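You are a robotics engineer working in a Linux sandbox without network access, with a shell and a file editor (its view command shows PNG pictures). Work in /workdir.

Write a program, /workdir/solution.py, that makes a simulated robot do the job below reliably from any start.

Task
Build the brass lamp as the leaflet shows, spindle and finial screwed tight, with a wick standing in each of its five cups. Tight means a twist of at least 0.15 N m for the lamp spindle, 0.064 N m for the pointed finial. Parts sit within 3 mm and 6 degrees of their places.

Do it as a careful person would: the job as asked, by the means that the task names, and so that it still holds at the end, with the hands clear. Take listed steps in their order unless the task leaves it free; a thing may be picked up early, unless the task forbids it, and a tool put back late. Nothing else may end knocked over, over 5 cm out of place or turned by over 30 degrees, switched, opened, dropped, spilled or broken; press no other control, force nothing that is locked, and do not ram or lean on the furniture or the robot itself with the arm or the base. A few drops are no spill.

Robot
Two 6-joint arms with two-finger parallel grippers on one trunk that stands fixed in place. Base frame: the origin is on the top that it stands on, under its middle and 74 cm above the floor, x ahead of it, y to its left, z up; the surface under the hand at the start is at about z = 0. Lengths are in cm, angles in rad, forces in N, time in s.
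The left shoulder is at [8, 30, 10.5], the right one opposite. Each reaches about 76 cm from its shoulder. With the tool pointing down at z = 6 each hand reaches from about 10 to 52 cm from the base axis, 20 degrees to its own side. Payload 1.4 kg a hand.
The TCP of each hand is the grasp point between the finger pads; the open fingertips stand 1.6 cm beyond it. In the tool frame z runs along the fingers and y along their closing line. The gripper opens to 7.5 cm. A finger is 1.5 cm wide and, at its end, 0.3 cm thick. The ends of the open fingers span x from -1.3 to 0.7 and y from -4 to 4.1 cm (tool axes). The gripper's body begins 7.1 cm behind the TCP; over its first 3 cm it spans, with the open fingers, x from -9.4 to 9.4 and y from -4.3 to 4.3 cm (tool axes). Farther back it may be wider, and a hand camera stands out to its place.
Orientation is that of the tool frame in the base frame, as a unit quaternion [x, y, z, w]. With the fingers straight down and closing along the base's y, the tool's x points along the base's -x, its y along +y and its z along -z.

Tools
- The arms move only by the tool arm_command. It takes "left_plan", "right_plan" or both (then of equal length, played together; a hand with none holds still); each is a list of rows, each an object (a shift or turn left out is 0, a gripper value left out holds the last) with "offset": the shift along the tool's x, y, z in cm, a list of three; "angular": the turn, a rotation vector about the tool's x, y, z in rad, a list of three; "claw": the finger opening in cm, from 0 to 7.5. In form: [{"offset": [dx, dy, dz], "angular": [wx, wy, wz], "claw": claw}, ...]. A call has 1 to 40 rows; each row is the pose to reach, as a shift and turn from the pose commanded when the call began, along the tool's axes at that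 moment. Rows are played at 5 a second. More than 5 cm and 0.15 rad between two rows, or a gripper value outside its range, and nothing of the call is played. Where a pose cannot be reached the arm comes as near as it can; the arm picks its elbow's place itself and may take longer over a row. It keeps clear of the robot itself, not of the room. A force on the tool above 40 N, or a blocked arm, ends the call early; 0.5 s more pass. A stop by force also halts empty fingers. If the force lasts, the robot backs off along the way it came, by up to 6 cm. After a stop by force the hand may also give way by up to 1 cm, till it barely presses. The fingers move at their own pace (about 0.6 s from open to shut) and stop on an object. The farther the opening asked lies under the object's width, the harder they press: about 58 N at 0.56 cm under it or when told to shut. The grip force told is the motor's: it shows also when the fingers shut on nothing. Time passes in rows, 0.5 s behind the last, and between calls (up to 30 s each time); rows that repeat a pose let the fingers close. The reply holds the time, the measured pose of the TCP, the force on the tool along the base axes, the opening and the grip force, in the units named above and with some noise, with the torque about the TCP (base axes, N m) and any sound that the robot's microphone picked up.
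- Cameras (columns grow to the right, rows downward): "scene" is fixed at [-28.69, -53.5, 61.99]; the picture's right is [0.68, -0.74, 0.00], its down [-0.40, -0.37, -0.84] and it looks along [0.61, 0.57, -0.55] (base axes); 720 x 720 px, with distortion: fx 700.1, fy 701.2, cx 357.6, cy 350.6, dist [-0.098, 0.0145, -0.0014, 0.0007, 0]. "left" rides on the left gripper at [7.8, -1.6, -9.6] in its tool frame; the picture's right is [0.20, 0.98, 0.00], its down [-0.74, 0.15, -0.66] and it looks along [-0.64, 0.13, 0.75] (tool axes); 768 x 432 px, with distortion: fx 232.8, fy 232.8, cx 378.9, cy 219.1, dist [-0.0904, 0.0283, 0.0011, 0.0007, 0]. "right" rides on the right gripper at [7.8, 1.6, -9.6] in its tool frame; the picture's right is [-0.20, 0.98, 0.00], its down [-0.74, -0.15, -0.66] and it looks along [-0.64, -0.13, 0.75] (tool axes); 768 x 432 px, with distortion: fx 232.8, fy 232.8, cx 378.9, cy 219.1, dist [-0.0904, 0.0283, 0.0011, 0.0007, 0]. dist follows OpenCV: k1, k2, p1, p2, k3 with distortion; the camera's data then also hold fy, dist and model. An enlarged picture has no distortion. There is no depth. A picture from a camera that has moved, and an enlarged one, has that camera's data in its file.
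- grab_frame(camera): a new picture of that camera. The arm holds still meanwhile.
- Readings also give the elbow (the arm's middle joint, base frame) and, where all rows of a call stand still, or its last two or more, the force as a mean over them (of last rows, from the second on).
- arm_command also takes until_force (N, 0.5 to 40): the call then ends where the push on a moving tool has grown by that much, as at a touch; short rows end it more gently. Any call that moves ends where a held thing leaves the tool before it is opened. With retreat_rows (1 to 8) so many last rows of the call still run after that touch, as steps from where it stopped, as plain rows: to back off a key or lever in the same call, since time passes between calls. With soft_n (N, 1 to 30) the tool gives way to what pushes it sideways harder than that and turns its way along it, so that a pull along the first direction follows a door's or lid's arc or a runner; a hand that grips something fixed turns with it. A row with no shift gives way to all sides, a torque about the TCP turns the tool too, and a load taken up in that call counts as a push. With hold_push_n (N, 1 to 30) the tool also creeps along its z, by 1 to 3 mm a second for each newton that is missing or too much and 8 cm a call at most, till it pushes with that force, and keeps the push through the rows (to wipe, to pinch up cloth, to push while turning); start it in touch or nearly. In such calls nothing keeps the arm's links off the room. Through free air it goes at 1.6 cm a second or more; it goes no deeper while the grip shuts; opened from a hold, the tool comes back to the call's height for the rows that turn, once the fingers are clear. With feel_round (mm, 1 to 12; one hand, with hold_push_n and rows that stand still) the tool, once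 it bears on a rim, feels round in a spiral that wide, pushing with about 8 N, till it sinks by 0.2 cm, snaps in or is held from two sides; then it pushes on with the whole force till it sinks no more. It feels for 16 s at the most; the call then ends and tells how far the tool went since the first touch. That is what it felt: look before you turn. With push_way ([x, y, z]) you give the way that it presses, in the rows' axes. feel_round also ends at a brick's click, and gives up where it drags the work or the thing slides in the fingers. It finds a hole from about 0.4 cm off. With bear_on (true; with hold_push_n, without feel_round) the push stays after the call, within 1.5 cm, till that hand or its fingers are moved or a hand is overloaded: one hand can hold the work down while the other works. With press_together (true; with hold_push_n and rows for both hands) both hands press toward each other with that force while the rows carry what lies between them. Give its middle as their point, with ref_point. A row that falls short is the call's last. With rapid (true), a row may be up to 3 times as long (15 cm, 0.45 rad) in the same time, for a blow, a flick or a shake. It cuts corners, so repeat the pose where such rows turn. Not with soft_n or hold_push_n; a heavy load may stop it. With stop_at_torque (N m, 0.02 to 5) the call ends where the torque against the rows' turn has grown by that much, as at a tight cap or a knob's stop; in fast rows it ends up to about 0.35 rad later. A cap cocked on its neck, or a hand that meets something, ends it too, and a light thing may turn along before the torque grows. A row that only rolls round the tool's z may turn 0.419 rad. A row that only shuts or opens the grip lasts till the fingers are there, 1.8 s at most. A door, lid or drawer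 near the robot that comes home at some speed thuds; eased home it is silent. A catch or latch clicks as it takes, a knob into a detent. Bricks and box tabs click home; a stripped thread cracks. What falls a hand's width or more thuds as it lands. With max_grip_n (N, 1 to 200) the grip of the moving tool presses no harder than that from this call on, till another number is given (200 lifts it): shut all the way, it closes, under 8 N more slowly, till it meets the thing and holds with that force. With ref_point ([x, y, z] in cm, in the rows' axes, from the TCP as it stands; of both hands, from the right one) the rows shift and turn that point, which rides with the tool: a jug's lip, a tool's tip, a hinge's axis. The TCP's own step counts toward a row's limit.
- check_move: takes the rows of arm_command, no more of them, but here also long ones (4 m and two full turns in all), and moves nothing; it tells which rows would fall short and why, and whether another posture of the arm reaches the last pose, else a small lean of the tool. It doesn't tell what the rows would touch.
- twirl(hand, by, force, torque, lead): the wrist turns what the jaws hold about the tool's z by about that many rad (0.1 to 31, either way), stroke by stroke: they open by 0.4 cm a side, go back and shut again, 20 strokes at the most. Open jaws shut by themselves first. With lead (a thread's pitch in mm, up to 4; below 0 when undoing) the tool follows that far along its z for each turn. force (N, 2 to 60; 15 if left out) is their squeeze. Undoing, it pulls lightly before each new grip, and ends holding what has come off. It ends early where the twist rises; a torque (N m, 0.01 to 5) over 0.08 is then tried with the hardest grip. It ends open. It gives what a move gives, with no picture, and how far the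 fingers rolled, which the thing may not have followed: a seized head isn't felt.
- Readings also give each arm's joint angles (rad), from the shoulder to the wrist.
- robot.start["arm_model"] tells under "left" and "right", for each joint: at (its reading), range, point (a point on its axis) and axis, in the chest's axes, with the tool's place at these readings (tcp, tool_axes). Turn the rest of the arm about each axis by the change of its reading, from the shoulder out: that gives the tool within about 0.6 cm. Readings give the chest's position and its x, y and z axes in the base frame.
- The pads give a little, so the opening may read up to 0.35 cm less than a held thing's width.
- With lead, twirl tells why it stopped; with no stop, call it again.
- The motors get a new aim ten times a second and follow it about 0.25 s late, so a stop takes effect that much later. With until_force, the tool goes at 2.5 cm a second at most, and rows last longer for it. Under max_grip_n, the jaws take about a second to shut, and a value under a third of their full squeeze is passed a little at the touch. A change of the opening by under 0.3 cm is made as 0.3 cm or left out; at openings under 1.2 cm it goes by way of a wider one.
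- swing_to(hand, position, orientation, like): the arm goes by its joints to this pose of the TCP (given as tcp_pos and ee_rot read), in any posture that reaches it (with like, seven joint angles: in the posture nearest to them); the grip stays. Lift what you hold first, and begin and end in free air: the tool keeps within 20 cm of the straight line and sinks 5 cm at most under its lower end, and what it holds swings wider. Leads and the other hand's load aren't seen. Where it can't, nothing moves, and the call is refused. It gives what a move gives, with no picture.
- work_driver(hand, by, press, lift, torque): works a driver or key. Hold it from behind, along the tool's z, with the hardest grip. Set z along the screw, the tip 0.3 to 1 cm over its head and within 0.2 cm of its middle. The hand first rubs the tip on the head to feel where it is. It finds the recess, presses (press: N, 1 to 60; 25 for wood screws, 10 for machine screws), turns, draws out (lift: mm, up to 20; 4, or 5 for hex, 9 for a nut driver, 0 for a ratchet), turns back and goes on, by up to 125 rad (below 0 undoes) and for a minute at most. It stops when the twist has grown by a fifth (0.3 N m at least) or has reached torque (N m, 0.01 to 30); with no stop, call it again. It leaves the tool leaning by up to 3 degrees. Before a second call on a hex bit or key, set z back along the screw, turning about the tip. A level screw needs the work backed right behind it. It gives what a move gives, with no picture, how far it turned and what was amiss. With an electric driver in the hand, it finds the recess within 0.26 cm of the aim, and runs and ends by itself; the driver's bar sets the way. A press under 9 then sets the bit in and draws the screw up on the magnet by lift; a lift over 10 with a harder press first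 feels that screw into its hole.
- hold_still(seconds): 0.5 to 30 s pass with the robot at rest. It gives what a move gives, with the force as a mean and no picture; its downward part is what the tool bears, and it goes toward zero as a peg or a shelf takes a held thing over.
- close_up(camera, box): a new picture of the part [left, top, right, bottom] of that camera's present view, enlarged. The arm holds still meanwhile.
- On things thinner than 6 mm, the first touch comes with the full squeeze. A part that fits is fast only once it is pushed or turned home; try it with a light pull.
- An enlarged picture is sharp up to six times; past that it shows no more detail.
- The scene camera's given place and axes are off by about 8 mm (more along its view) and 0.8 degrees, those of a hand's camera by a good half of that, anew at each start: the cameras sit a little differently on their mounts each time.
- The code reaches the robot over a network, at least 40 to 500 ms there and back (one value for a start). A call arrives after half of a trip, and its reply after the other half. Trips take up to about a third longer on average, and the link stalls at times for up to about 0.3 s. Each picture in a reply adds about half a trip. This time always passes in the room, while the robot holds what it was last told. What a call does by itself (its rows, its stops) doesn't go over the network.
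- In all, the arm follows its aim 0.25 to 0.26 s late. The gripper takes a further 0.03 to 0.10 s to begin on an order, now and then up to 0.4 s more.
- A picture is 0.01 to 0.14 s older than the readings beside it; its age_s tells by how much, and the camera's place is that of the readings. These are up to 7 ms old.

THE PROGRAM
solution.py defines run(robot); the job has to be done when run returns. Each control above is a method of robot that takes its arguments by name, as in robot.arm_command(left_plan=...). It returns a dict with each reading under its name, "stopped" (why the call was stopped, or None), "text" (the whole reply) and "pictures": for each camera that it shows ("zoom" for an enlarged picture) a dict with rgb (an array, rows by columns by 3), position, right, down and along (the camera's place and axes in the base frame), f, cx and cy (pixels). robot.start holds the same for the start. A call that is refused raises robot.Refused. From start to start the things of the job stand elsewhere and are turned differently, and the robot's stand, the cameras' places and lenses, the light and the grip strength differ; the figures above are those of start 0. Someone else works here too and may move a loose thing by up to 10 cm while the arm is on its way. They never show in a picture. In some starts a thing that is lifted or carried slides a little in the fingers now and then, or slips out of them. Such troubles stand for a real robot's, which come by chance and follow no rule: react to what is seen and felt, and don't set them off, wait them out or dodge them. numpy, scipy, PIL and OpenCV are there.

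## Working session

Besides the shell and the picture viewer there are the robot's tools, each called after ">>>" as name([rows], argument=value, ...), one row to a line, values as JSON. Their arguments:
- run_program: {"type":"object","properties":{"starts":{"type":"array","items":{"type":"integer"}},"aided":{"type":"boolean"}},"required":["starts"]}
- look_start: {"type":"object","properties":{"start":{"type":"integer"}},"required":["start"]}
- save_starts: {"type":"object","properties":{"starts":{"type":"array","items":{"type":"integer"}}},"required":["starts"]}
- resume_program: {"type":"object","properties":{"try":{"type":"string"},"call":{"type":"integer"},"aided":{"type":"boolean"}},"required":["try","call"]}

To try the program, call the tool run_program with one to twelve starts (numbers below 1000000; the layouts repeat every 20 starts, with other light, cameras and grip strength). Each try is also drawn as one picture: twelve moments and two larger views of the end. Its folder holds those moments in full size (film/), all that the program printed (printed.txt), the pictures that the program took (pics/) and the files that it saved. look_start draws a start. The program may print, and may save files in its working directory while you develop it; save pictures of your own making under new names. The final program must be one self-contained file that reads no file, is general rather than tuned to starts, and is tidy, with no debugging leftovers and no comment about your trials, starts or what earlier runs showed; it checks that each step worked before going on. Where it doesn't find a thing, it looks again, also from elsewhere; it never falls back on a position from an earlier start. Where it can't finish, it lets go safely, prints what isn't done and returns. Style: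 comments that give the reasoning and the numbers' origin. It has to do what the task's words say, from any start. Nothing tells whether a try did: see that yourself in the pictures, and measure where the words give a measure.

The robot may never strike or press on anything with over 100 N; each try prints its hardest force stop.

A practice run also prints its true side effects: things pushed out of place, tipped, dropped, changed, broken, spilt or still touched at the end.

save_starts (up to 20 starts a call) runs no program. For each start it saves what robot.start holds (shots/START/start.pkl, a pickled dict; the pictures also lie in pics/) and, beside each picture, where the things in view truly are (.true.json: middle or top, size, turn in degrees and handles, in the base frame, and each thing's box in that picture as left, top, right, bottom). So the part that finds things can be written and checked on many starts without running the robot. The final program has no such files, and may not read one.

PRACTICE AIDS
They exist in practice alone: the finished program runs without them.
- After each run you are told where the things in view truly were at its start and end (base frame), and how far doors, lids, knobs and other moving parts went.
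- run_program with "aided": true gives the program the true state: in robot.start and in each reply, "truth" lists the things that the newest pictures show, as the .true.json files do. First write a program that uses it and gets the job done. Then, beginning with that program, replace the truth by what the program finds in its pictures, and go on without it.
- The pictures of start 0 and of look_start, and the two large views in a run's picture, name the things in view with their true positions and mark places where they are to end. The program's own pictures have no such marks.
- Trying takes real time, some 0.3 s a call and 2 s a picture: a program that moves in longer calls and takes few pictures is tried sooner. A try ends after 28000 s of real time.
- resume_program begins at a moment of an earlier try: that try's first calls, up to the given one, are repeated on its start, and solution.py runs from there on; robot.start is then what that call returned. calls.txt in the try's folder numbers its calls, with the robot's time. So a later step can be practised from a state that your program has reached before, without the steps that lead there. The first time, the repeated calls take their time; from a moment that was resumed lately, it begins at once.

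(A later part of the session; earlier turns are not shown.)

```bash
cd /workdir && cat src/70_job.py
```

```text
# --------------------------------------------------------------------------- the job
class Thread:
    """A screwed part: the top of the stud that it goes on, how far over its seat it stands when the
    thread begins, the pitch, the twist asked for, and the grip for tightening."""

    def __init__(self, top, run, pitch, twist, grip):
        self.top, self.run, self.pitch, self.twist, self.grip = top, run, pitch, twist, grip


# The pads slip at about 0.0095 N m for each newton of grip, which guards the threads. The whole lamp
# turns on the table from about 0.35 N m on.
THREADS = {SPINDLE: Thread(ROD_TOP, 0.75, 0.125, 0.15, 38.0), FINIAL: Thread(21.3, 0.6, 0.1, 0.064, 20.0)}
RUNNING_GRIP, SNUG = 13.0, 0.07  # N, and the N m that tell that a part has met its seat


# Where the hand aims on its first and later goes, in cm ahead and to the left. A part that meets the rod
# is pushed ahead by the yielding wrist, so the aim is a little short.
AIMS = [(-0.05, 0.0), (-0.1, 0.0), (-0.15, 0.15), (-0.15, -0.15), (-0.3, 0.0)]


def rod_hidden(arm, thing, G):
    """How much of the rod the oil dish, taken at G, will hide from the hand's camera: it should look between two cups."""
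    if thing.shape is not OIL_DISH:
        return 0.0
    points = np.array([0.7 * flat(a) - z * UP for a in np.arange(6) * np.pi / 3 for z in (1.5, 2.0, 2.5, 3.0)])
    return OIL_DISH.hides((inverse(thing.pose) @ G @ arm.mount())[:3, 3], points).mean()


class Job(Eyes):
    def __init__(self, robot):
        super().__init__(robot)
        self.to_do, self.part = list(ALL_PARTS), None

    def entry(self, part):
        """The point, in the foot's frame, where a part's underside first meets the lamp."""
        if part.shape is WICK:
            return part.place + (CUP_RIM - CUP_FLOOR) * UP
        return (THREADS[part.shape].top if part.shape in THREADS else ROD_TOP) * UP

    def marks(self, part):
        """The things of the lamp that a part is aimed by."""
        if part.shape is WICK:
            return [t for t in self.lamp() if t.shape is OIL_DISH]
        rod_only, last = self.lamp()[1:2], self.lamp()[-1:]
        # The oil dish hides the rod's top, so the part under it has to tell the height.
        return last if part.shape is FINIAL else rod_only + last if part.shape is OIL_DISH else rod_only

    def poses_at_lamp(self, part, hold, heading, slant):
        """The poses that a hand needs room for to put a part on the lamp."""
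        entry = apply(self.foot, self.entry(part))
        swings = [carrying(hold, entry, heading + turn) for turn in (0.9, -0.9) if part.shape in THREADS]
        return swings + [carrying(hold, place, heading, slant) for place in (apply(self.foot, part.place), entry + 3.0 * UP)]

    def fetch(self, part):
        """Picks up a loose thing for a place on the lamp, such that it can be brought there. Gives the arm."""
        kind, goal = part.shape, apply(self.foot, self.entry(part))
        # The farther the hand leans, the lower it can go before its body meets the rod's top.
        best_tilt = (0.8 if part.place[2] < 6 or kind in THREADS else 0.6) - 0.2 * abs(self.whim)
        tilts = {arm: self.tilts_for(arm, kind, goal) for arm in (self.left, self.right)}
        for _ in range(6):
            things = sorted((t for t in self.loose if t.shape is kind), key=lambda t: norm(t.place[:2] - goal[:2]))
            if not things:
                raise Trouble("the %s is not found" % kind.name)
            for wider, choice, thing in itertools.product((1.6, 1.0), (0, 1), (t for t in things if t.upright)):
                arm = self.arms_for(thing.place)[choice]
                if choice and norm(thing.place - self.other(arm).base) < 15:  # right under the other arm
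                    continue
                grasps = self.grasps(arm, thing, tilts[arm], kind.width + wider,
                                     lambda G: -1.5 * abs(tilt_of(G) - best_tilt) - 2.0 * rod_hidden(arm, thing, G))
                if grasps:
                    hold = inverse(grasps[0]) @ thing.pose
                    stance = self.stance(arm, kind, hold, goal, 0.0) or (arm.bearing(goal), 0.0)
                    poses = [grasps[0], shifted(grasps[0], HOVER * UP)] + self.poses_at_lamp(part, hold, *stance)
                    self.attempt(self.watch, arm, poses, part)
                    self.pick(arm, thing, grasps, kind.width + wider)
                    return arm
            # If the nearer arm cannot bring it to the lamp, it goes to the table before the lamp, which both arms reach.
            place = things[0].place
            self.rearrange(things[0], place if tilts[self.arms_for(place)[0]] else self.foot[:3, 3] - [13, 0, 0])
        raise Trouble("there is no way to take the %s" % kind.name)

    def bring(self, arm, part):
        """Carries the held thing to 3 cm over where it enters. Gives the hand's stance there."""
        entry = apply(self.foot, self.entry(part))
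        # A wick that is let go leaning by a few degrees rights itself.
        slants = (0.0, 0.06, 0.12) if part.shape is WICK else (0.0, 0.03)
        stance = self.stance(arm, part.shape, arm.held.pose, entry, 0.3, slants)
        if stance is None:
            raise Trouble("the %s cannot be brought to its place as it is held" % part.shape.name)
        self.travel(arm, carrying(arm.held.pose, entry + 3.0 * UP, *stance))
        self.watch(arm, self.poses_at_lamp(part, arm.held.pose, *stance), part)
        self.check_hold(arm)
        return stance

    def line_up(self, arm, part, stance, aside):
        """Brings the held thing to 4 mm over where it enters, or aside of that. Gives the point in the arm's own measure."""
        entry = self.entry(part) + self.foot[:3, :3].T @ rot(stance[0] * UP) @ [*aside, 0]
        self.correct(arm, carrying(arm.held.pose, apply(self.foot, entry) + 1.2 * UP, *stance))
        top = self.aim(arm, entry, self.marks(part), afresh=True)
        self.correct(arm, carrying(arm.held.pose, top + 0.6 * UP, *stance))
        for _ in range(2):
            self.trim(arm, arm.held.place, top + 0.4 * UP)
            top = self.aim(arm, entry, self.marks(part))
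            self.note("off", apply(arm.pose, arm.held.place) - top, lean(arm.pose @ arm.held.pose))
            if norm((apply(arm.pose, arm.held.place) - top)[:2]) < 0.17:
                break
        return top

    def lower(self, arm, place, make_up=0.0):
        self.steer(arm, arm.held.place, line(apply(arm.goal, arm.held.place), place), make_up)

    def sink(self, arm, place):
        """Friction may stop the joints short, so a part that is still in line is lowered once more."""
        miss = apply(arm.pose, arm.held.place) - place
        if miss[2] > 0.15 and norm(miss[:2]) < 0.22:
            self.note("sink", miss)
            self.lower(arm, place, 0.8)

    def enter(self, arm, part, top):
        """Gets the held part's hole half a centimetre down over the rod or stud. Tells whether it is there.

        The hole is found from 1.5 mm off only, so the hand feels round in a spiral, 2.5 mm too low for
        a part that has not found it; the arm's springiness makes that a push of about 4 N."""
        rows = np.arange(26)
        radius = np.interp(rows, [1, 16, 21, 25], [0, 0.22, 0.22, 0])
        depth = np.interp(rows, [0, 3, 18, 25], [0.0, 0.2, 0.3, 0.5])
        spiral = top + np.c_[radius * np.cos(rows * np.pi / 4), radius * np.sin(rows * np.pi / 4), -depth]
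        self.steer(arm, arm.held.place, line(apply(arm.goal, arm.held.place), top + 0.15 * UP) + list(spiral), 0.35)
        self.sink(arm, spiral[-1])
        top[:2] = self.aim(arm, self.entry(part), self.marks(part))[:2]  # the top itself is hidden now
        off = apply(arm.pose, arm.held.place) - top
        self.note("spiral", off, lean(arm.pose @ arm.held.pose), arm.force)
        top[:2] += 0.7 * off[:2]  # a part that is on the rod tells its place better than the pictures do
        return norm(off[:2]) < 0.3 and off[2] < -0.2 and lean(arm.pose @ arm.held.pose) < 6

    def stack(self, arm, part, stance, top):
        """Slides a part down the rod, as far as the hand has room; it slides the rest by itself."""
        if not self.enter(arm, part, top):
            return False
        self.lower(arm, top - 1.1 * UP)
        if self.check_hold(arm) > 0.35:  # something pushes it back into the fingers
            return False

        def at(z):
            return carrying(arm.held.pose, np.r_[top[:2], z], *stance)
        space, low = self.space(arm, part.shape.width + 1.6, loaded=False), part.place[2] + top[2] - ROD_TOP + 0.15
        while space.least([at(low)]) < 0.5 and low < top[2] - 1.2:
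            low += 0.2
        self.attempt(lambda: self.move(arm, at(low), speed=4.0, until_force=12.0))
        self.note("low", low - part.place[2], apply(arm.pose, arm.held.place) - apply(arm.goal, arm.held.place), arm.force)
        pose = arm.pose @ arm.held.pose
        if part.shape is OIL_DISH:  # the lamp's frame turns with the only part that is not round
            self.foot = frame(self.foot[:3, 3], rot(np.arctan2(pose[1, 0], pose[0, 0]) * UP))
        return pose[2, 3] < top[2] - 0.8

    def start_thread(self, arm, part, top):
        """Sets a part on its stud, and makes the first turn under a light push so that the thread catches."""
        thread = THREADS[part.shape]
        if not self.enter(arm, part, top):
            return False
        self.lower(arm, top - (thread.top - part.place[2] - thread.run + 0.4) * UP)
        seat = self.aim(arm, part.place, self.lamp()[-1:])
        off = apply(arm.pose, arm.held.place) - seat
        self.note("entered", off)
        if off[2] > thread.run + 0.15 or norm(off[:2]) > 0.22:
            return False
        space = self.space(arm, loaded=False)
        turns = [turned(arm.goal, -angle * UP, top) for angle in np.arange(0.1, 0.85, 0.1)]
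        turns = list(itertools.takewhile(lambda T: space.least([T]) > 0.25, turns))
        if turns:
            self.attempt(self.move, arm, *turns)
        return True

    def stand_wick(self, arm, part, top):
        """The fingertips do not fit into a cup beside the wick, so they stop just over its rim."""
        room = apply(arm.pose, FINGERTIP)[:, 2].min() - apply(arm.pose, arm.held.place)[2]
        depth = min(room, CUP_RIM - CUP_FLOOR) - 0.08
        self.lower(arm, top - depth * UP, 0.35)
        self.sink(arm, top - depth * UP)
        off = apply(arm.pose, arm.held.place) - self.aim(arm, self.entry(part), self.marks(part))
        self.note("wick", off, depth)
        return norm(off[:2]) < 0.23 and off[2] < 0.25 - depth

    def fit_in(self, arm, part, stance, top):
        """Lowers a part that is lined up into its place. Tells whether it went in."""
        if part.shape is WICK:
            return self.stand_wick(arm, part, top)
        if part.shape in THREADS:
            return self.start_thread(arm, part, top)
        return self.stack(arm, part, stance, top)

    def lift_off(self, arm, top):
        """Takes the held part straight up, to 1.5 cm over a point."""
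        self.withdraw(arm, max(top[2] + 1.5 - apply(arm.goal, arm.held.place)[2], 0.1) * UP)

    def holder(self, part):
        """The arm that holds a thing for this place, if one does."""
        return next((arm for arm in (self.left, self.right)
                     if arm.held and arm.held.shape is part.shape and not self.lost(arm)), None)

    def at_entry(self, arm, part):
        place, entry = apply(arm.pose, arm.held.place), apply(self.foot, self.entry(part))
        return arm.held.shape is part.shape and norm((place - entry)[:2]) < 1.5 and place[2] < entry[2] + 1.5

    def put_on(self, part):
        arm = self.worker = self.holder(part) or self.fetch(part)
        stance = self.bring(arm, part)
        for go, aside in enumerate([(-0.03, 0.0)] * 5 if part.shape is WICK else AIMS):
            if go == 2:  # other postures have other errors, and show the rod before another background
                self.whim, self.other(arm).watching = self.chance.choice([-0.3, 0.3]) - self.whim, False
                stance = self.bring(arm, part)
            top = self.line_up(arm, part, stance, aside)
            if self.fit_in(arm, part, stance, top):
                break
            self.note("BLOCKED", part.shape.name)
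            self.lift_off(arm, top)
            self.check_hold(arm)
        else:
            raise Trouble("the %s does not go into its place" % part.shape.name)
        if part.shape is WICK:
            self.releases[part] = arm, arm.pose, arm.held
        self.let_go(arm, 1.0 if part.shape is WICK else 1.4)
        self.built.append(part)
        self.retreat(arm)

    def take_back(self, part):
        """Grips a wick that does not stand in its cup, as it may have caught on the rim, from the pose that
        let it go: an arm repeats that to a millimetre or two."""
        arm, pose, held = self.releases.pop(part)
        gaps = [gap for gap in (4.2, 3.7, 3.2) if self.own_space(arm, gap).least([raised(pose, z) for z in (0.6, 2.0)]) > 0.3]
        self.jaws(arm, max(gaps + [WICK.width + 1.0]), 200)
        self.travel(arm, raised(pose, 3.0))
        for height in (1.2, 0.15):
            self.correct(arm, raised(pose, height))
        self.trim(arm, PAD, apply(pose, PAD), 0.1)
        self.jaws(arm, 0.0, WICK.squeeze)
        arm.held = held
        self.built.remove(part)
        self.note("BACK", arm.gap)
        if self.lost(arm):
            self.let_go(arm, 1.0)
            self.retreat(arm)

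    def locate(self, part, heights=(0.0,), turned_by=(0.0,)):
        """Looks for a part of the lamp, from other places too if need be; see inspect."""
        arms = [self.worker] + [arm for arm in [self.other(self.worker)] if arm.watching and part.place[2] > 13]
        aside = 0.4 if part.shape is WICK else 0.3  # the task allows 3 mm and 6 degrees; a wick has play in its cup
        for look in range(3):
            if look:
                arms = [(self.worker, self.other(self.worker))[look - 1]]
                self.view_lamp(arms[0], part)
            for above in heights:
                found = self.inspect(arms, part, above, turned_by)
                self.note("seated", part.shape.name, found)
                if found and found[1][2] < max(heights) + 0.3 and norm(found[1][:2]) < aside and found[2] < 6:
                    return found
        raise Gone(part)

    def sweep(self, arm, kind, place, tilt):
        """The headings between which the hand can swing round a part on the lamp, the higher first."""
        space, middle, ends = self.own_space(arm, kind.width + 1.2), arm.bearing(place), []

        def free(heading):
            return space.least([grip_pose(kind, place + z * UP, heading, tilt) for z in (0.25, 0.9)]) > 0.3
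        for way in (1, -1):
            turn = 0.0
            while turn < 1.1 and free(middle + way * (turn + 0.1)):
                turn += 0.05
            ends.append(middle + way * turn)
        return ends

    def stroke(self, arm, kind, place, tilt, headings, grip, twist, advance):
        """Grips at the first heading and swings round the part's axis toward the second, so that the part
        turns clockwise, and lets go. Tells whether the turn was ended by a twist of the given size."""
        def arc(first, last, drop):
            # A short swing is made as slowly as 20 rows make it, so that it stops close to the twist asked.
            return [grip_pose(kind, place - w * drop * UP, first + w * (last - first), tilt) for w in np.linspace(0, 1, 21)[1:]]
        back = arc(headings[0] + wrap(heading_of(arm.goal) - headings[0]), headings[0], 0.0)
        arm.bias = np.zeros(6)
        self.move(arm, *back)
        self.trim(arm, PAD, apply(back[-1], PAD), 0.18)
        self.jaws(arm, 0.0, grip)
        try:
            if abs(arm.gap - kind.width) > 0.5:
                raise Trouble("the %s is not between the fingers" % kind.name)
            self.play(arm, self.postures(arm, arc(*headings, advance)), stop_at_torque=twist)
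        except Stopped as stop:
            if "torque" not in str(stop):
                raise
            return True
        finally:
            self.note("stroke", grip, np.degrees(wrap(headings[0] - heading_of(arm.pose))), arm.pose[:3, 3] - back[-1][:3, 3], arm.force, arm.torque[2], arm.gap)
            self.jaws(arm, kind.width + 1.1)
        return False

    def straddle(self, arm, part, gap):
        """Puts the open fingers on both sides of a part that stands gap over its seat. Gives the seat
        in the arm's own measure, the tilt at which the hand swings widest, and the ends of that swing."""
        kind, seat = part.shape, apply(self.foot, part.place)
        sweeps = {tilt: self.sweep(arm, kind, seat, tilt) for tilt in np.radians([38, 42, 46, 50, 54])}
        tilt = max(sweeps, key=lambda tilt: sweeps[tilt][0] - sweeps[tilt][1] - abs(tilt - 0.8))
        high, low = sweeps[tilt]
        middle = (high + low) / 2
        self.note("sweep", np.degrees([tilt, high, low]))
        self.watch(arm, [grip_pose(kind, seat, heading, tilt) for heading in (high, low, middle)], part)
        self.jaws(arm, kind.width + 1.6, 200)
        self.travel(arm, grip_pose(kind, seat + (gap + 1.0) * UP - 3.5 * flat(middle), middle, tilt))
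        for back in (1.0, 0.0):
            found = self.inspect([arm, self.other(arm)], part, gap)
            if found is None:
                raise Trouble("the %s is not seen on its thread" % kind.name)
            self.correct(arm, grip_pose(kind, found[0] - back * flat(middle), middle, tilt))
        return found[0] - gap * UP, tilt, high, low

    def screw(self, part):
        """Screws a part that stands on its stud down, and tightens it. The wrist cannot point straight down
        at this height, so the leaning hand swings round the part, stroke by stroke."""
        arm, kind, thread = self.worker, part.shape, THREADS[part.shape]
        gap = max(self.locate(part, (thread.run, thread.run / 2, 0.0))[1][2], 0.0)
        seat, tilt, high, low = self.straddle(arm, part, gap)
        advance = thread.pitch * (high - low) / (2 * np.pi)
        for _ in range(12):
            was_down, snug = gap < 0.1, False
            for _ in range(6):
                push = 0.2 if gap > thread.run - 0.05 else 0.0  # till the thread has caught
                snug = self.stroke(arm, kind, seat + gap * UP, tilt, (high, low), RUNNING_GRIP, SNUG, advance + push)
                if snug:
                    break
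                gap = max(gap - advance, 0.0)
            found = self.inspect([self.other(arm)], part, gap)
            self.note("gap", gap, found)
            gap = gap if found is None else max(found[1][2], 0.0)
            if gap < 0.15 and (snug or was_down):
                break
        else:
            raise Trouble("the %s does not run down its thread" % kind.name)
        # Three strokes running have to meet half as much again as the twist asked for.
        short, met = (high + low) / 2 + np.array([0.25, -0.25]), 0
        for _ in range(12):
            met = met + 1 if self.stroke(arm, kind, seat, tilt, short, thread.grip, 1.5 * thread.twist, 0.02) else 0
            if met == 3:
                self.note("tight", kind.name)
                return self.retreat(arm)
        raise Trouble("the %s does not get tight" % kind.name)

    def free_hands(self, part):
        """After a trouble: empties the hands safely and takes them clear. Gives where a part was lost, if one was."""
        lost_at = None
        for arm in sorted((self.left, self.right), key=lambda arm: arm.held is None):
            if arm.held:
                if self.lost(arm):
                    if self.at_entry(arm, part):
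                        self.built.append(part)  # it may well be in its place; the next look tells
                    lost_at = apply(arm.pose, arm.held.place)
                    self.let_go(arm)
                    self.retreat(arm)
                    continue
                if self.at_entry(arm, part):
                    self.lift_off(arm, apply(self.foot, self.entry(part)))
                self.retreat(arm)
                self.set_down(arm, arm.base + 28 * flat(0.0))
            elif self.space(arm).least([arm.goal]) < 1.5:
                self.jaws(arm, min(arm.gap + 1.0, 7.5))
                self.retreat(arm)
        return lost_at

    def recover(self, trouble, part):
        """Gets back to a known room and, unless only the lamp was moved, to empty hands."""
        hint, holder = None, self.holder(part)
        if self.astray:
            if holder and self.at_entry(holder, part):
                self.lift_off(holder, apply(self.foot, self.entry(part)))
            self.find_lamp()
            if holder and isinstance(trouble, LampGone):
                return
        gone = trouble.thing if isinstance(trouble, Gone) else None
        if gone:
            hint = apply(self.foot, part.place) if gone is part else gone.place
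        if gone in self.releases:
            self.take_back(gone)  # it goes by way of the table, where its lean can be measured and put right
        lost_at = self.free_hands(part)
        self.built, self.loose = ([t for t in things if t is not gone] for things in (self.built, self.loose))
        self.search(hint if lost_at is None else lost_at)

    def mount(self, part):
        """Gets a part into its place on the lamp and makes sure of it, through whatever troubles come."""
        self.part, self.whim, trouble = part, 0.0, None
        for _ in range(10):
            try:
                if trouble:
                    self.recover(trouble, part)
                if part not in self.built:
                    self.put_on(part)
                if part.shape in THREADS:
                    self.screw(part)
                # Tightening may have turned the dish; it looks the same every 72 degrees.
                return self.locate(part, turned_by=np.radians([0, -24, 24]) if part.shape in THREADS else (0.0,))
            except Trouble as new:
                self.note("Trouble", new)
                print("Trouble with the %s: %s." % (part.shape.name, new))
                trouble, self.whim = new, self.chance.uniform(-0.6, 0.6)
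        raise trouble

    def build(self):
        self.survey()
        self.note("SURVEYED", len(self.loose))
        for kind in STACK + [SPINDLE, FINIAL]:
            self.mount(Thing(kind, frame(self.seat() * UP)))
            self.to_do.remove(kind)
        floor = next(t for t in self.built if t.shape is OIL_DISH).place[2] + CUP_FLOOR
        # The farthest cup comes first, so that no hand has to reach over a wick.
        cups = sorted(CUPS, key=lambda cup: -norm(apply(self.foot, [*cup, 0]) - self.right.base))
        wicks = [Thing(WICK, frame([*cup, floor])) for cup in cups]
        for wick in wicks:
            self.mount(wick)
            self.to_do.remove(WICK)
        for wick in wicks[:-1]:  # a later one may have upset an earlier one
            self.to_do.append(WICK)
            self.mount(wick)
            self.to_do.remove(WICK)
        self.note("DONE")

    def leave(self):
        """Empties the hands, if need be, and takes them clear of the lamp."""
        for _ in range(3 if self.leaflet is not None else 0):
            try:
                if self.part is not None:
                    self.free_hands(self.part)
                if self.astray:
                    self.stand_back()
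                for arm in (self.right, self.left):
                    self.park(arm)
                return
            except Trouble as trouble:
                print("Not clear yet, because %s." % trouble)


def run(robot):
    job = Job(robot)
    try:
        job.build()
        print("The lamp is built.")
    except Exception as trouble:  # whatever the cause, the hands have to be emptied and taken clear
        print("Stopped, because %s. Not in place: %s." % (trouble, ", ".join(kind.name for kind in job.to_do)))
    finally:
        job.leave()
```

```bash
cd /workdir && cat src/00_head.py src/10_vision.py src/15_parts.py
```

```text
"""Builds the brass lamp: seven parts slid over the rod in the leaflet's order, the spindle and the finial
screwed tight, and a wick stood in each cup.

The readings are some millimetres and degrees off, and the holes have about a millimetre of play. So
everything is measured by fitting the known outlines of things to the pictures of the hands' cameras:
first the room together with the arms' own errors, then each part before and after it is gripped, and
then the held part against the lamp, from two sides. Every step is checked. After a trouble the hands
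are emptied, whatever is missing is looked for, and the step is done again.

Lengths are in cm, angles in rad. A pose is a 4 x 4 matrix, in the base frame unless said otherwise.
"""
import copy
import functools
import itertools

import cv2
import numpy as np
from scipy.optimize import linear_sum_assignment
from scipy.spatial import ConvexHull
from scipy.spatial.distance import cdist
from scipy.spatial.transform import Rotation

# --------------------------------------------------------------------------- small geometry
UP = np.array([0.0, 0.0, 1.0])


def rot(vector):
    return cv2.Rodrigues(np.asarray(vector, float))[0]


def rotvec(matrix):
    return Rotation.from_matrix(matrix).as_rotvec()


def norm(v):
    return float(np.linalg.norm(v))


def frame(p=(0, 0, 0), R=None):
    T = np.eye(4)
    T[:3, 3] = p
    if R is not None:
        T[:3, :3] = R
    return T


def inverse(T):
    return frame(-T[:3, :3].T @ T[:3, 3], T[:3, :3].T)


def apply(T, points):
    return np.asarray(points, float) @ T[:3, :3].T + T[:3, 3]


def nudge(x):
    """The frame of a small shift x[:3] and turn x[3:]."""
    return frame(x[:3], rot(x[3:6]))


def shifted(T, shift):
    return frame(T[:3, 3] + shift, T[:3, :3])


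def turned(T, vector, about):
    """T turned by a rotation vector of the base frame about a point."""
    R = rot(vector)
    return frame(about + R @ (T[:3, 3] - about), R @ T[:3, :3])


def lean(T):
    """Degrees between a frame's z and the vertical."""
    return float(np.degrees(np.arccos(np.clip(T[2, 2], -1, 1))))


# --------------------------------------------------------------------------- shapes and pictures
class Shape:
    """A union of convex solids, with the weights of log(R, G, B) that make it stand out from its
    surroundings (None for a mirror-like thing, whose edges may have either sign)."""

    def __init__(self, solids, tint):
        self.solids = [np.asarray(s, float) for s in solids]
        self.tint = None if tint is None else np.array(tint, np.float32)
        self.points = np.vstack(self.solids)
        self.radius = float(np.hypot(self.points[:, 0], self.points[:, 1]).max())
        self.height = float(self.points[:, 2].max())
        self.middle = (self.points.min(0) + self.points.max(0)) / 2
        self.bound = float(np.linalg.norm(self.points - self.middle, axis=1).max())
        self.faces = None

    def hides(self, eye, points, grow=0.07):
        """Which of the points (own frame) lie behind or in the shape, grown a little, as seen from eye."""
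        ways = points - eye
        nearest = np.clip(ways @ (self.middle - eye) / (ways ** 2).sum(1), 0, 1)
        near = np.linalg.norm(eye + nearest[:, None] * ways - self.middle, axis=1) < self.bound + grow
        hidden = np.zeros(len(points), bool)
        if near.any():
            if self.faces is None:
                self.faces = [np.unique(ConvexHull(s).equations.round(4), axis=0) for s in self.solids]
            for faces in self.faces:
                rate = ways[near] @ faces[:, :3].T + 1e-12
                crossing = (grow - faces[:, 3] - faces[:, :3] @ eye) / rate
                enters, leaves = np.where(rate < 0, crossing, 0).max(1), np.where(rate > 0, crossing, 1).min(1)
                hidden[near] |= np.maximum(enters, 0) < np.minimum(leaves, 1)
        return hidden


def lathe(profile, sides=48, at=(0.0, 0.0)):
    """The convex solids of a turned part from its (radius, height) profile, bottom to top."""
    a = np.arange(sides) * 2 * np.pi / sides
    rings = [np.c_[at[0] + r * np.cos(a), at[1] + r * np.sin(a), np.full(sides, z)] for r, z in profile]
    solids, first = [], 0
    for i in range(1, len(profile)):
        if i + 1 < len(profile):
            u, v = np.subtract(profile[i], profile[i - 1]), np.subtract(profile[i + 1], profile[i])
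            if u[0] * v[1] - u[1] * v[0] >= 0:  # still convex here
                continue
        if profile[i][1] > profile[first][1]:
            solids.append(np.vstack(rings[first:i + 1]))
        first = i
    return solids


class View:
    """A picture with its lens and the pose of its camera."""

    def __init__(self, picture, pose):
        self.smooth = cv2.GaussianBlur(np.ascontiguousarray(picture["rgb"][:, :, :3], np.float32), (0, 0), 0.7)
        self.size = np.array(self.smooth.shape[1::-1])
        self.f = np.array([picture["f"], picture.get("fy", picture["f"])], float)
        self.c = np.array([picture["cx"], picture["cy"]], float) - 0.5  # a pixel's middle lies at its index + 0.5
        self.dist = np.array(picture.get("dist", np.zeros(5)), float)
        self.pose = pose
        self.blinds = []  # (shape, its pose in the camera's frame) of what may hide other things
        self.plain = 0.0  # the weight of edges that lack a thing's tint

    def trusting(self):
        """The view for things whose places are known well enough to trust any edge there: at a grazing
        angle brass mirrors without any tint."""
        view = copy.copy(self)
        view.plain = 0.3
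        return view

    def contrast(self, drop, tint):
        """The strength of an edge across which log(R, G, B) drops by so much, from inside to outside."""
        size = np.linalg.norm(drop, axis=-1)
        return 0.7 * size if tint is None else np.maximum(drop @ tint, 0) + self.plain * size

    def pixels(self, xy):
        k1, k2, p1, p2, k3 = self.dist
        x, y = xy[..., 0], xy[..., 1]
        r2 = x * x + y * y
        k = 1 + r2 * (k1 + r2 * (k2 + r2 * k3))
        return np.stack([x * k + 2 * p1 * x * y + p2 * (r2 + 2 * x * x),
                         y * k + p1 * (r2 + 2 * y * y) + 2 * p2 * x * y], -1) * self.f + self.c

    def project(self, points):
        return self.pixels(flatten(apply(inverse(self.pose), points)))

    def holds(self, uv, margin=2):
        return ((uv > margin) & (uv < self.size - 1 - margin)).all(-1)

    def shows(self, seen, blinds, grow=0.07):
        """Which points, given in the camera's frame, are in the picture and not hidden."""
        xy = flatten(seen)
        keep = (seen[:, 2] > 1) & (np.abs(xy) < 2.2).all(1) & self.holds(self.pixels(xy), 3)
        for blind, pose in blinds:
            if keep.any():
                back = inverse(pose)
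                keep[keep] = ~blind.hides(back[:3, 3], apply(back, seen[keep]), grow)
        return keep


def flatten(points):
    return points[..., :2] / np.maximum(points[..., 2:], 0.5)


def hull(xy):
    """Indices of a convex hull's corners, and its sides' outward normals and offsets."""
    index = cv2.convexHull((xy * 1000).astype(np.float32), returnPoints=False)[:, 0]
    side = np.roll(xy[index], -1, 0) - xy[index]
    normal = np.c_[side[:, 1], -side[:, 0]] / np.maximum(np.linalg.norm(side, axis=1), 1e-12)[:, None]
    return index, normal, (normal * xy[index]).sum(1)


def outline(shape, in_camera, view, count=160, blinds=()):
    """Evenly spread points of a shape's outline (its own frame) that the view shows, with their
    outward normals in the picture."""
    flats = [flatten(apply(in_camera, s)) for s in shape.solids]
    hulls = [hull(xy) for xy in flats]
    whole = np.vstack(flats)
    step = max(np.ptp(np.clip(whole, -2, 2), axis=0).sum() * 2 / count, 1.5 / view.f[0])
    points, normals = [], []
    for i, (index, normal, _) in enumerate(hulls):
        ends = shape.solids[i][np.r_[index, index[0]]]
        depth = np.maximum(apply(in_camera, ends)[:, 2], 0.5)
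        run = np.r_[0, np.cumsum(np.linalg.norm(np.diff(flats[i][np.r_[index, index[0]]], axis=0), axis=1))]
        s = np.arange(step / 2, run[-1], step)
        k = np.searchsorted(run, s) - 1
        w = (s - run[k]) / (run[k + 1] - run[k])
        w = w * depth[k] / (w * depth[k] + (1 - w) * depth[k + 1])
        p, n = ends[k] + w[:, None] * (ends[k + 1] - ends[k]), normal[k]
        outside = flatten(apply(in_camera, p)) + n * 1.5 / view.f[0]
        keep = np.ones(len(p), bool)
        for j, (_, a, b) in enumerate(hulls):
            if j != i:
                keep &= (outside @ a.T - b).max(1) > 0
        points.append(p[keep])
        normals.append(n[keep])
    points, normals = np.vstack(points), np.vstack(normals)
    others = [(blind, pose) for blind, pose in view.blinds + list(blinds)
              if blind is not shape or norm(pose[:3, 3] - in_camera[:3, 3]) > 2.5]
    # No edge is to be found before a thing of the same colour either, so those rays are drawn out.
    alike = [(blind, pose) for blind, pose in others if shape.tint is not None and np.array_equal(blind.tint, shape.tint)]
    seen = apply(in_camera, points)
    keep = view.shows(seen, [pair for pair in others if not any(pair is same for same in alike)])
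    keep[keep] = view.shows(3 * seen[keep], alike)
    return points[keep], normals[keep]


def sample(image, uv):
    uv = uv.astype(np.float32)
    return cv2.remap(image, uv[..., 0], uv[..., 1], cv2.INTER_LINEAR, borderMode=cv2.BORDER_REPLICATE)


def edge_strength(view, tint, xy, normals, reach):
    """Across each outline point, one pixel apart out to reach: colours and strength of edge."""
    steps = np.arange(-reach - 3, reach + 4) / view.f[0]
    along = np.c_[-normals[:, 1], normals[:, 0]] / view.f[0]
    colours = 0
    for side in (-1, 0, 1):
        uv = view.pixels((xy + side * along)[:, None] + normals[:, None] * steps[:, None])
        colours = colours + sample(view.smooth, uv) / 3
    logs = np.log(colours + 12)  # the 12 keeps the grain of dark places down
    drop = (logs[:, 1:-5] + logs[:, 2:-4] - logs[:, 4:-2] - logs[:, 5:-1]) / 2
    return colours, view.contrast(drop, tint)


def find_edges(view, tint, xy, normals, reach):
    """How far out along each normal (pixels) the edge lies, and how clear it is (0 to 1)."""
    colours, strength = edge_strength(view, tint, xy, normals, reach)
    offsets = np.arange(-reach, reach + 1)
    rows = np.arange(len(xy))[:, None]
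    peak = np.argmax(np.sqrt(strength) * (1 - 0.5 * (offsets / reach) ** 2), 1)
    # The edge lies where the colour is half way from inside to outside; logs would bias it.
    near = colours[rows, peak[:, None] + np.arange(7)]
    change = near[:, 6] - near[:, 0]
    rise = np.maximum((np.diff(near, axis=1) * change[:, None]).sum(2), 0) ** 2 + 1e-9
    offset = offsets[peak] + (rise * (np.arange(6) - 2.5)).sum(1) / rise.sum(1)
    return offset, np.clip((strength[rows[:, 0], peak] - 0.04) / 0.12, 0, 1)


def best_shift(view, shape, in_camera, reach, blinds=()):
    """The turn of the line of sight, up to reach (rad), that lays the outline best on the
    picture's edges. Gives the moved pose and the mean strength of those edges."""
    points, normals = outline(shape, in_camera, view, 120, blinds)
    if len(points) < 8:
        return in_camera, 0.0
    xy = flatten(apply(in_camera, points))
    step = max(reach / 16, 1 / view.f[0])
    grid = np.arange(-reach, reach + step / 2, step)
    shifts = np.stack(np.meshgrid(grid, grid), -1).reshape(-1, 2)
    logs = np.log(cv2.GaussianBlur(view.smooth, (0, 0), 0.55 * step * view.f[0]) + 12)
    moved = xy + shifts[:, None]
    inner, outer = (sample(logs, view.pixels(moved + side * step * normals)) for side in (-1, 1))
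    score = np.tanh(view.contrast(inner - outer, shape.tint) / 0.25).mean(1)
    best = int(np.argmax(score - 0.05 * (shifts ** 2).sum(1) / reach ** 2))
    middle = apply(in_camera, points).mean(0)
    return shifted(in_camera, np.r_[shifts[best], 0] * middle[2]), float(score[best])


class Fit:
    """Moves parameters x until the outlines of shapes lie on the edges in pictures.

    sights: (view, shape) pairs; poses(x): each shape's pose in its camera's frame; spread: how far
    each parameter is expected to lie from prior; reaches: the search width of each round, in pixels.
    Afterwards support tells for each sight which share of its outline has a clear edge close by."""

    def __init__(self, sights, poses, prior, spread, reaches=(12, 8, 5, 3, 3), x=None, blinds=None, count=160):
        prior, spread = np.array(prior, float), np.array(spread, float)
        x = prior.copy() if x is None else np.array(x, float)
        for reach in reaches:
            now = np.array(poses(x))
            moved = np.array([poses(x + step) for step in np.eye(len(x)) * 1e-5])
            rates = (moved - now)[:, :, :3] / 1e-5
            rows, misses, weights, owners = [], [], [], []
            for k, (view, shape) in enumerate(sights):
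                points, normals = outline(shape, now[k], view, count, blinds(x, k) if blinds else ())
                if not len(points):
                    continue
                seen = apply(now[k], points)
                xy = flatten(seen)
                miss, weight = find_edges(view, shape.tint, xy, normals, reach)
                slope = np.c_[normals, -(normals * xy).sum(1)] * view.f[0] / seen[:, 2:]
                rows.append(np.einsum("ni,pij,nj->np", slope, rates[:, k], np.c_[points, np.ones(len(points))], optimize=True))
                misses.append(miss)
                weights.append(weight)
                owners.append(np.full(len(miss), k))
            if not rows:
                rows, misses, weights, owners = [np.zeros((0, len(x)))], [np.zeros(0)], [np.zeros(0)], [np.zeros(0, int)]
            J, miss, weight, owner = np.vstack(rows), np.hstack(misses), np.hstack(weights), np.hstack(owners)
            step = np.zeros(len(x))
            for width in (1.0, 0.6, 0.4, 0.3):
                scale = max(width * reach, 1.0)
                # Neighbouring points err together, so each counts as if it were good to 2 pixels only.
                w = weight / (1 + ((miss - J @ step) / scale) ** 2) ** 2 / max(2.0, scale) ** 2
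                H = (J.T * w) @ J + np.diag(spread ** -2.0)
                step = np.linalg.solve(H, (J.T * w) @ miss + (prior - x) / spread ** 2)
            x = x + step
        left = miss - J @ step
        good = weight * (np.abs(left) < 2.0)
        self.x = x
        self.points = np.bincount(owner, minlength=len(sights))
        self.support = np.bincount(owner, good, len(sights)) / np.maximum(self.points, 1)
        self.share = float(good.sum() / max(len(good), 40))  # of all outlines; a few points prove nothing


def best_fit(fits, enough=0.85):
    """The best supported of several fits. A later one has to be clearly better than an earlier one."""
    best = None
    for fit in fits:
        if best is None or fit.share > best.share + 0.03:
            best = fit
        if best.share > enough:
            break
    return best


# In an enlarged picture a millimetre is about 10 pixels. The narrow search is the safer where
# things are as expected, the wide one finds them from 4 mm off.
NARROW, WIDE = (20, 14, 10, 7, 5, 4), (40, 28, 18, 12, 8, 5, 4)
# --------------------------------------------------------------------------- the parts
# Profiles are (radius, height) in cm, measured from enlarged pictures of the parts.
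BRASS = (0, 1, -1)  # brass takes the blue out of whatever it mirrors, even of the red tray
COTTON = (-0.7, 0.3, 0.7)  # less red than tray, wood or brass, even in the hand's shadow
RED = (0.6, -1.2, 0.6)
DARK = (-0.5, -0.5, -0.5)


def centre_height(solids):
    """The height of the centre of mass of convex solids, each cut into tetrahedra round its middle."""
    volumes, heights = [], []
    for solid in solids:
        corners = solid[ConvexHull(solid).simplices] - solid.mean(0)
        volumes += list(np.abs(np.linalg.det(corners)))
        heights += list(corners[:, :, 2].sum(1) / 4 + solid[:, 2].mean())
    return np.average(heights, weights=volumes)


class Kind(Shape):
    """A part of the lamp. It is gripped where it is width across, with the fingertips tip over its
    underside and squeeze N, and may then swing by about so many rad; the next part comes to rest rise
    over its underside."""

    def __init__(self, name, solids, width, tip, rise=None, squeeze=50.0, swing=0.1, tint=BRASS):
        super().__init__(solids, tint)
        self.name, self.width, self.tip, self.squeeze, self.swing = name, width, tip, squeeze, swing
        self.rise = self.height if rise is None else rise
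        radii, z = np.hypot(self.points[:, 0], self.points[:, 1]), self.points[:, 2]
        widest = z[radii > self.radius - 0.07]
        # Where along its axis it is gripped when it has fallen over.
        self.waist = float(np.clip(0.25 * widest.min() + 0.75 * widest.max(), 0.4, self.height - 0.4))
        self.centre = UP * centre_height(self.solids)
        self.same_both_ways = np.allclose(np.sort(z), np.sort(self.height - z))

    def resting(self, place, axes):
        """The pose, turned by axes, with its centre over a place and its lowest point at that height."""
        return frame(np.r_[(place - axes @ self.centre)[:2], place[2] - (self.points @ axes[2]).min()], axes)

    def rests(self):
        """For each whole degree of lean at which it is let go, the lean at which it comes to rest: it
        tips till its centre gets no lower."""
        heights = [apply(self.resting(np.zeros(3), rot([0, a, 0])), self.centre)[2] for a in np.radians(range(181))]
        ends = np.array([min(range(max(a - 1, 0), min(a + 2, 181)), key=heights.__getitem__) for a in range(181)])
        for _ in range(8):  # each round doubles the steps taken
            ends = ends[ends]
        return np.minimum(ends, 180 - ends) if self.same_both_ways else ends

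    def outcome(self, degrees):
        """How far from upright it is left if it is let go at this lean, give or take 5 degrees. Tipping
        counts a little too, because from far off it may tumble on."""
        ends = self.rests[np.clip(round(degrees) + np.array([0, -5, 5]), 0, 180)]
        return ends.max() + 0.2 * abs((min(degrees, 180 - degrees) if self.same_both_ways else degrees) - ends[0])


CUPS = 5.24 * np.c_[np.cos(np.arange(5) * 0.4 * np.pi), np.sin(np.arange(5) * 0.4 * np.pi)]
CUP_FLOOR, CUP_RIM = 0.65, 1.4
DRIP_DISH = Kind("drip dish", lathe([(1.05, 0), (3.5, 0.3), (4.97, 0.6), (4.98, 0.85)])
                 + lathe([(1.05, 0), (1.05, 1.6)]), 2.1, 0.7)
BELL = Kind("bell piece", lathe([(2.2, 0), (2.2, 0.4), (1.81, 1.26), (1.05, 1.87), (1.1, 1.87), (1.1, 2.2)]), 2.2, 1.68)
VASE = Kind("vase piece", lathe([(1.05, 0), (1.6, 0.62), (1.63, 1.36), (0.72, 2.71), (1.09, 2.88), (1.09, 3.2)]), 3.25, 0.45)
# A ball's outline tells next to nothing of its lean, and held at its middle it has no cause to swing.
BALL = Kind("fluted ball", lathe([(0.9, 0), (1.42, 0.4), (1.57, 0.8), (1.57, 1.2), (1.42, 1.6), (0.9, 2.0)]),
            3.15, 0.35, swing=0.01)
RING = Kind("wide ring", lathe([(1.0, 0), (2.49, 0.23), (2.49, 0.97), (1.0, 1.2)]), 5.0, 0.25)
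LOTUS = Kind("lotus piece", lathe([(1.2, 0), (1.2, 0.3), (0.9, 0.58), (1.9, 1.48), (2.05, 2.2)]), 4.1, 1.25)
OIL_DISH = Kind("five-cup oil dish", lathe([(2.3, 0), (4.22, 0.79), (4.23, 1.0)]) + lathe([(1.05, 0), (1.05, 1.4)])
                + [s for cup in CUPS for s in lathe([(0.9, 0.4), (1.2, 0.82), (1.31, CUP_RIM)], 24, cup)], 2.1, 0.62)
SPINDLE = Kind("lamp spindle", lathe([(1.09, 0), (1.24, 0.29), (1.24, 1.74), (0.89, 3.4)])
               + lathe([(0.27, 3.0), (0.27, 4.2), (0.2, 4.3)]), 2.5, 0.35, rise=3.4)
FINIAL = Kind("pointed finial", lathe([(0.9, 0), (1.24, 0.6), (1.24, 1.6), (0.1, 4.0)]), 2.5, 0.4)
# A wick is soft, and soft things dent from 7 N on.
WICK = Kind("ghee wick", lathe([(0.8, 0), (0.8, 1.15), (0.73, 1.3), (0.26, 1.76), (0.11, 3.0)], 24),
            1.6, 0.6, squeeze=4.0, tint=COTTON)
STACK = [DRIP_DISH, BELL, VASE, BALL, RING, LOTUS, OIL_DISH]  # the leaflet's steps 2 to 8
ALL_PARTS = STACK + [SPINDLE, FINIAL] + [WICK] * 5

FOOT = Shape(lathe([(5.6, 0), (5.6, 0.42), (5.1, 0.55), (5.0, 0.93), (3.86, 1.9), (1.9, 2.75), (1.1, 3.2)]), BRASS)
ROD_TOP = 18.4


@functools.cache
def rod(low):
    """The part of the rod that is bare. It mirrors the room, so it has no colour of its own."""
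    return Shape(lathe([(0.4, min(low, ROD_TOP - 0.2)), (0.4, ROD_TOP - 0.1), (0.3, ROD_TOP)], 24), None)


TRAY_HALF, TRAY_FLOOR, TRAY_RIM = np.array([11.0, 13.5]), 0.4, 1.2


def tray_shape(corner=1.6):
    a = (np.arange(4)[:, None] + np.linspace(0, 1, 7)).ravel() * np.pi / 2
    middles = np.repeat([(1, 1), (-1, 1), (-1, -1), (1, -1)], 7, 0) * (TRAY_HALF - corner)
    return Shape([np.vstack([np.c_[middles + (corner - inset) * np.c_[np.cos(a), np.sin(a)], np.full(len(a), z)]
                             for inset, z in ((0.35, 0), (0, 0.9), (0.08, 1.1), (0.25, TRAY_RIM))])], RED)


TRAY = tray_shape()

# A finger's sections in tool axes: z, x of its two edges, y of its two faces beyond half the opening.
FINGER = np.array([(1.6, -0.35, 0.2, 0.03, 0.19), (1.49, -0.41, 0.7, 0.0, 0.28), (-1.18, -2.85, 0.7, 0.07, 0.77),
                   (-3.0, -4.6, 0.7, 0.21, 1.52), (-5.0, -7.65, 0.7, 0.29, 2.38), (-7.1, -9.4, 0.7, 0.3, 3.4)])
FINGERTIP = np.array([(0.7, 0.0, 1.5), (0.2, 0.0, 1.6), (-0.4, 0.0, 1.55)])  # its corners
PAD = np.array([0.05, 0.0, 0.95])  # the point that is laid on a part's axis


def fingers(gap, grow=0.0):
    """The convex solids of both fingers."""
    sections = [np.array([[x0, inner, z], [x1, inner, z], [x1, outer, z], [x0, min(outer, inner + 0.5), z]])
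                for z, x0, x1, inner, outer in FINGER]
    solids = [np.vstack(pair) + [0, gap / 2, 0] for pair in zip(sections, sections[1:])]
    solids = [s + grow * np.sign(s - s.mean(0)) for s in solids]
    return solids + [s * [1, -1, 1] for s in solids]


def gripper(gap, grow=0.0):
    """The fingers, and a box round the body behind them."""
    body = [[x, y, z] for x in (-9.4, 0.7) for y in (-gap / 2 - 3.6, gap / 2 + 3.6) for z in (-6.4, -10.0)]
    return Shape(fingers(gap, grow) + [body], DARK)


class Thing:
    """Something in the room; pose is that of the middle of its underside."""

    def __init__(self, shape, pose):
        self.shape, self.pose = shape, pose

    @property
    def place(self):
        return self.pose[:3, 3]

    @property
    def points(self):
        return apply(self.pose, self.shape.points)

    @property
    def middle(self):
        return apply(self.pose, self.shape.middle)

    @property
    def upright(self):
        return lean(self.pose) < 12
```

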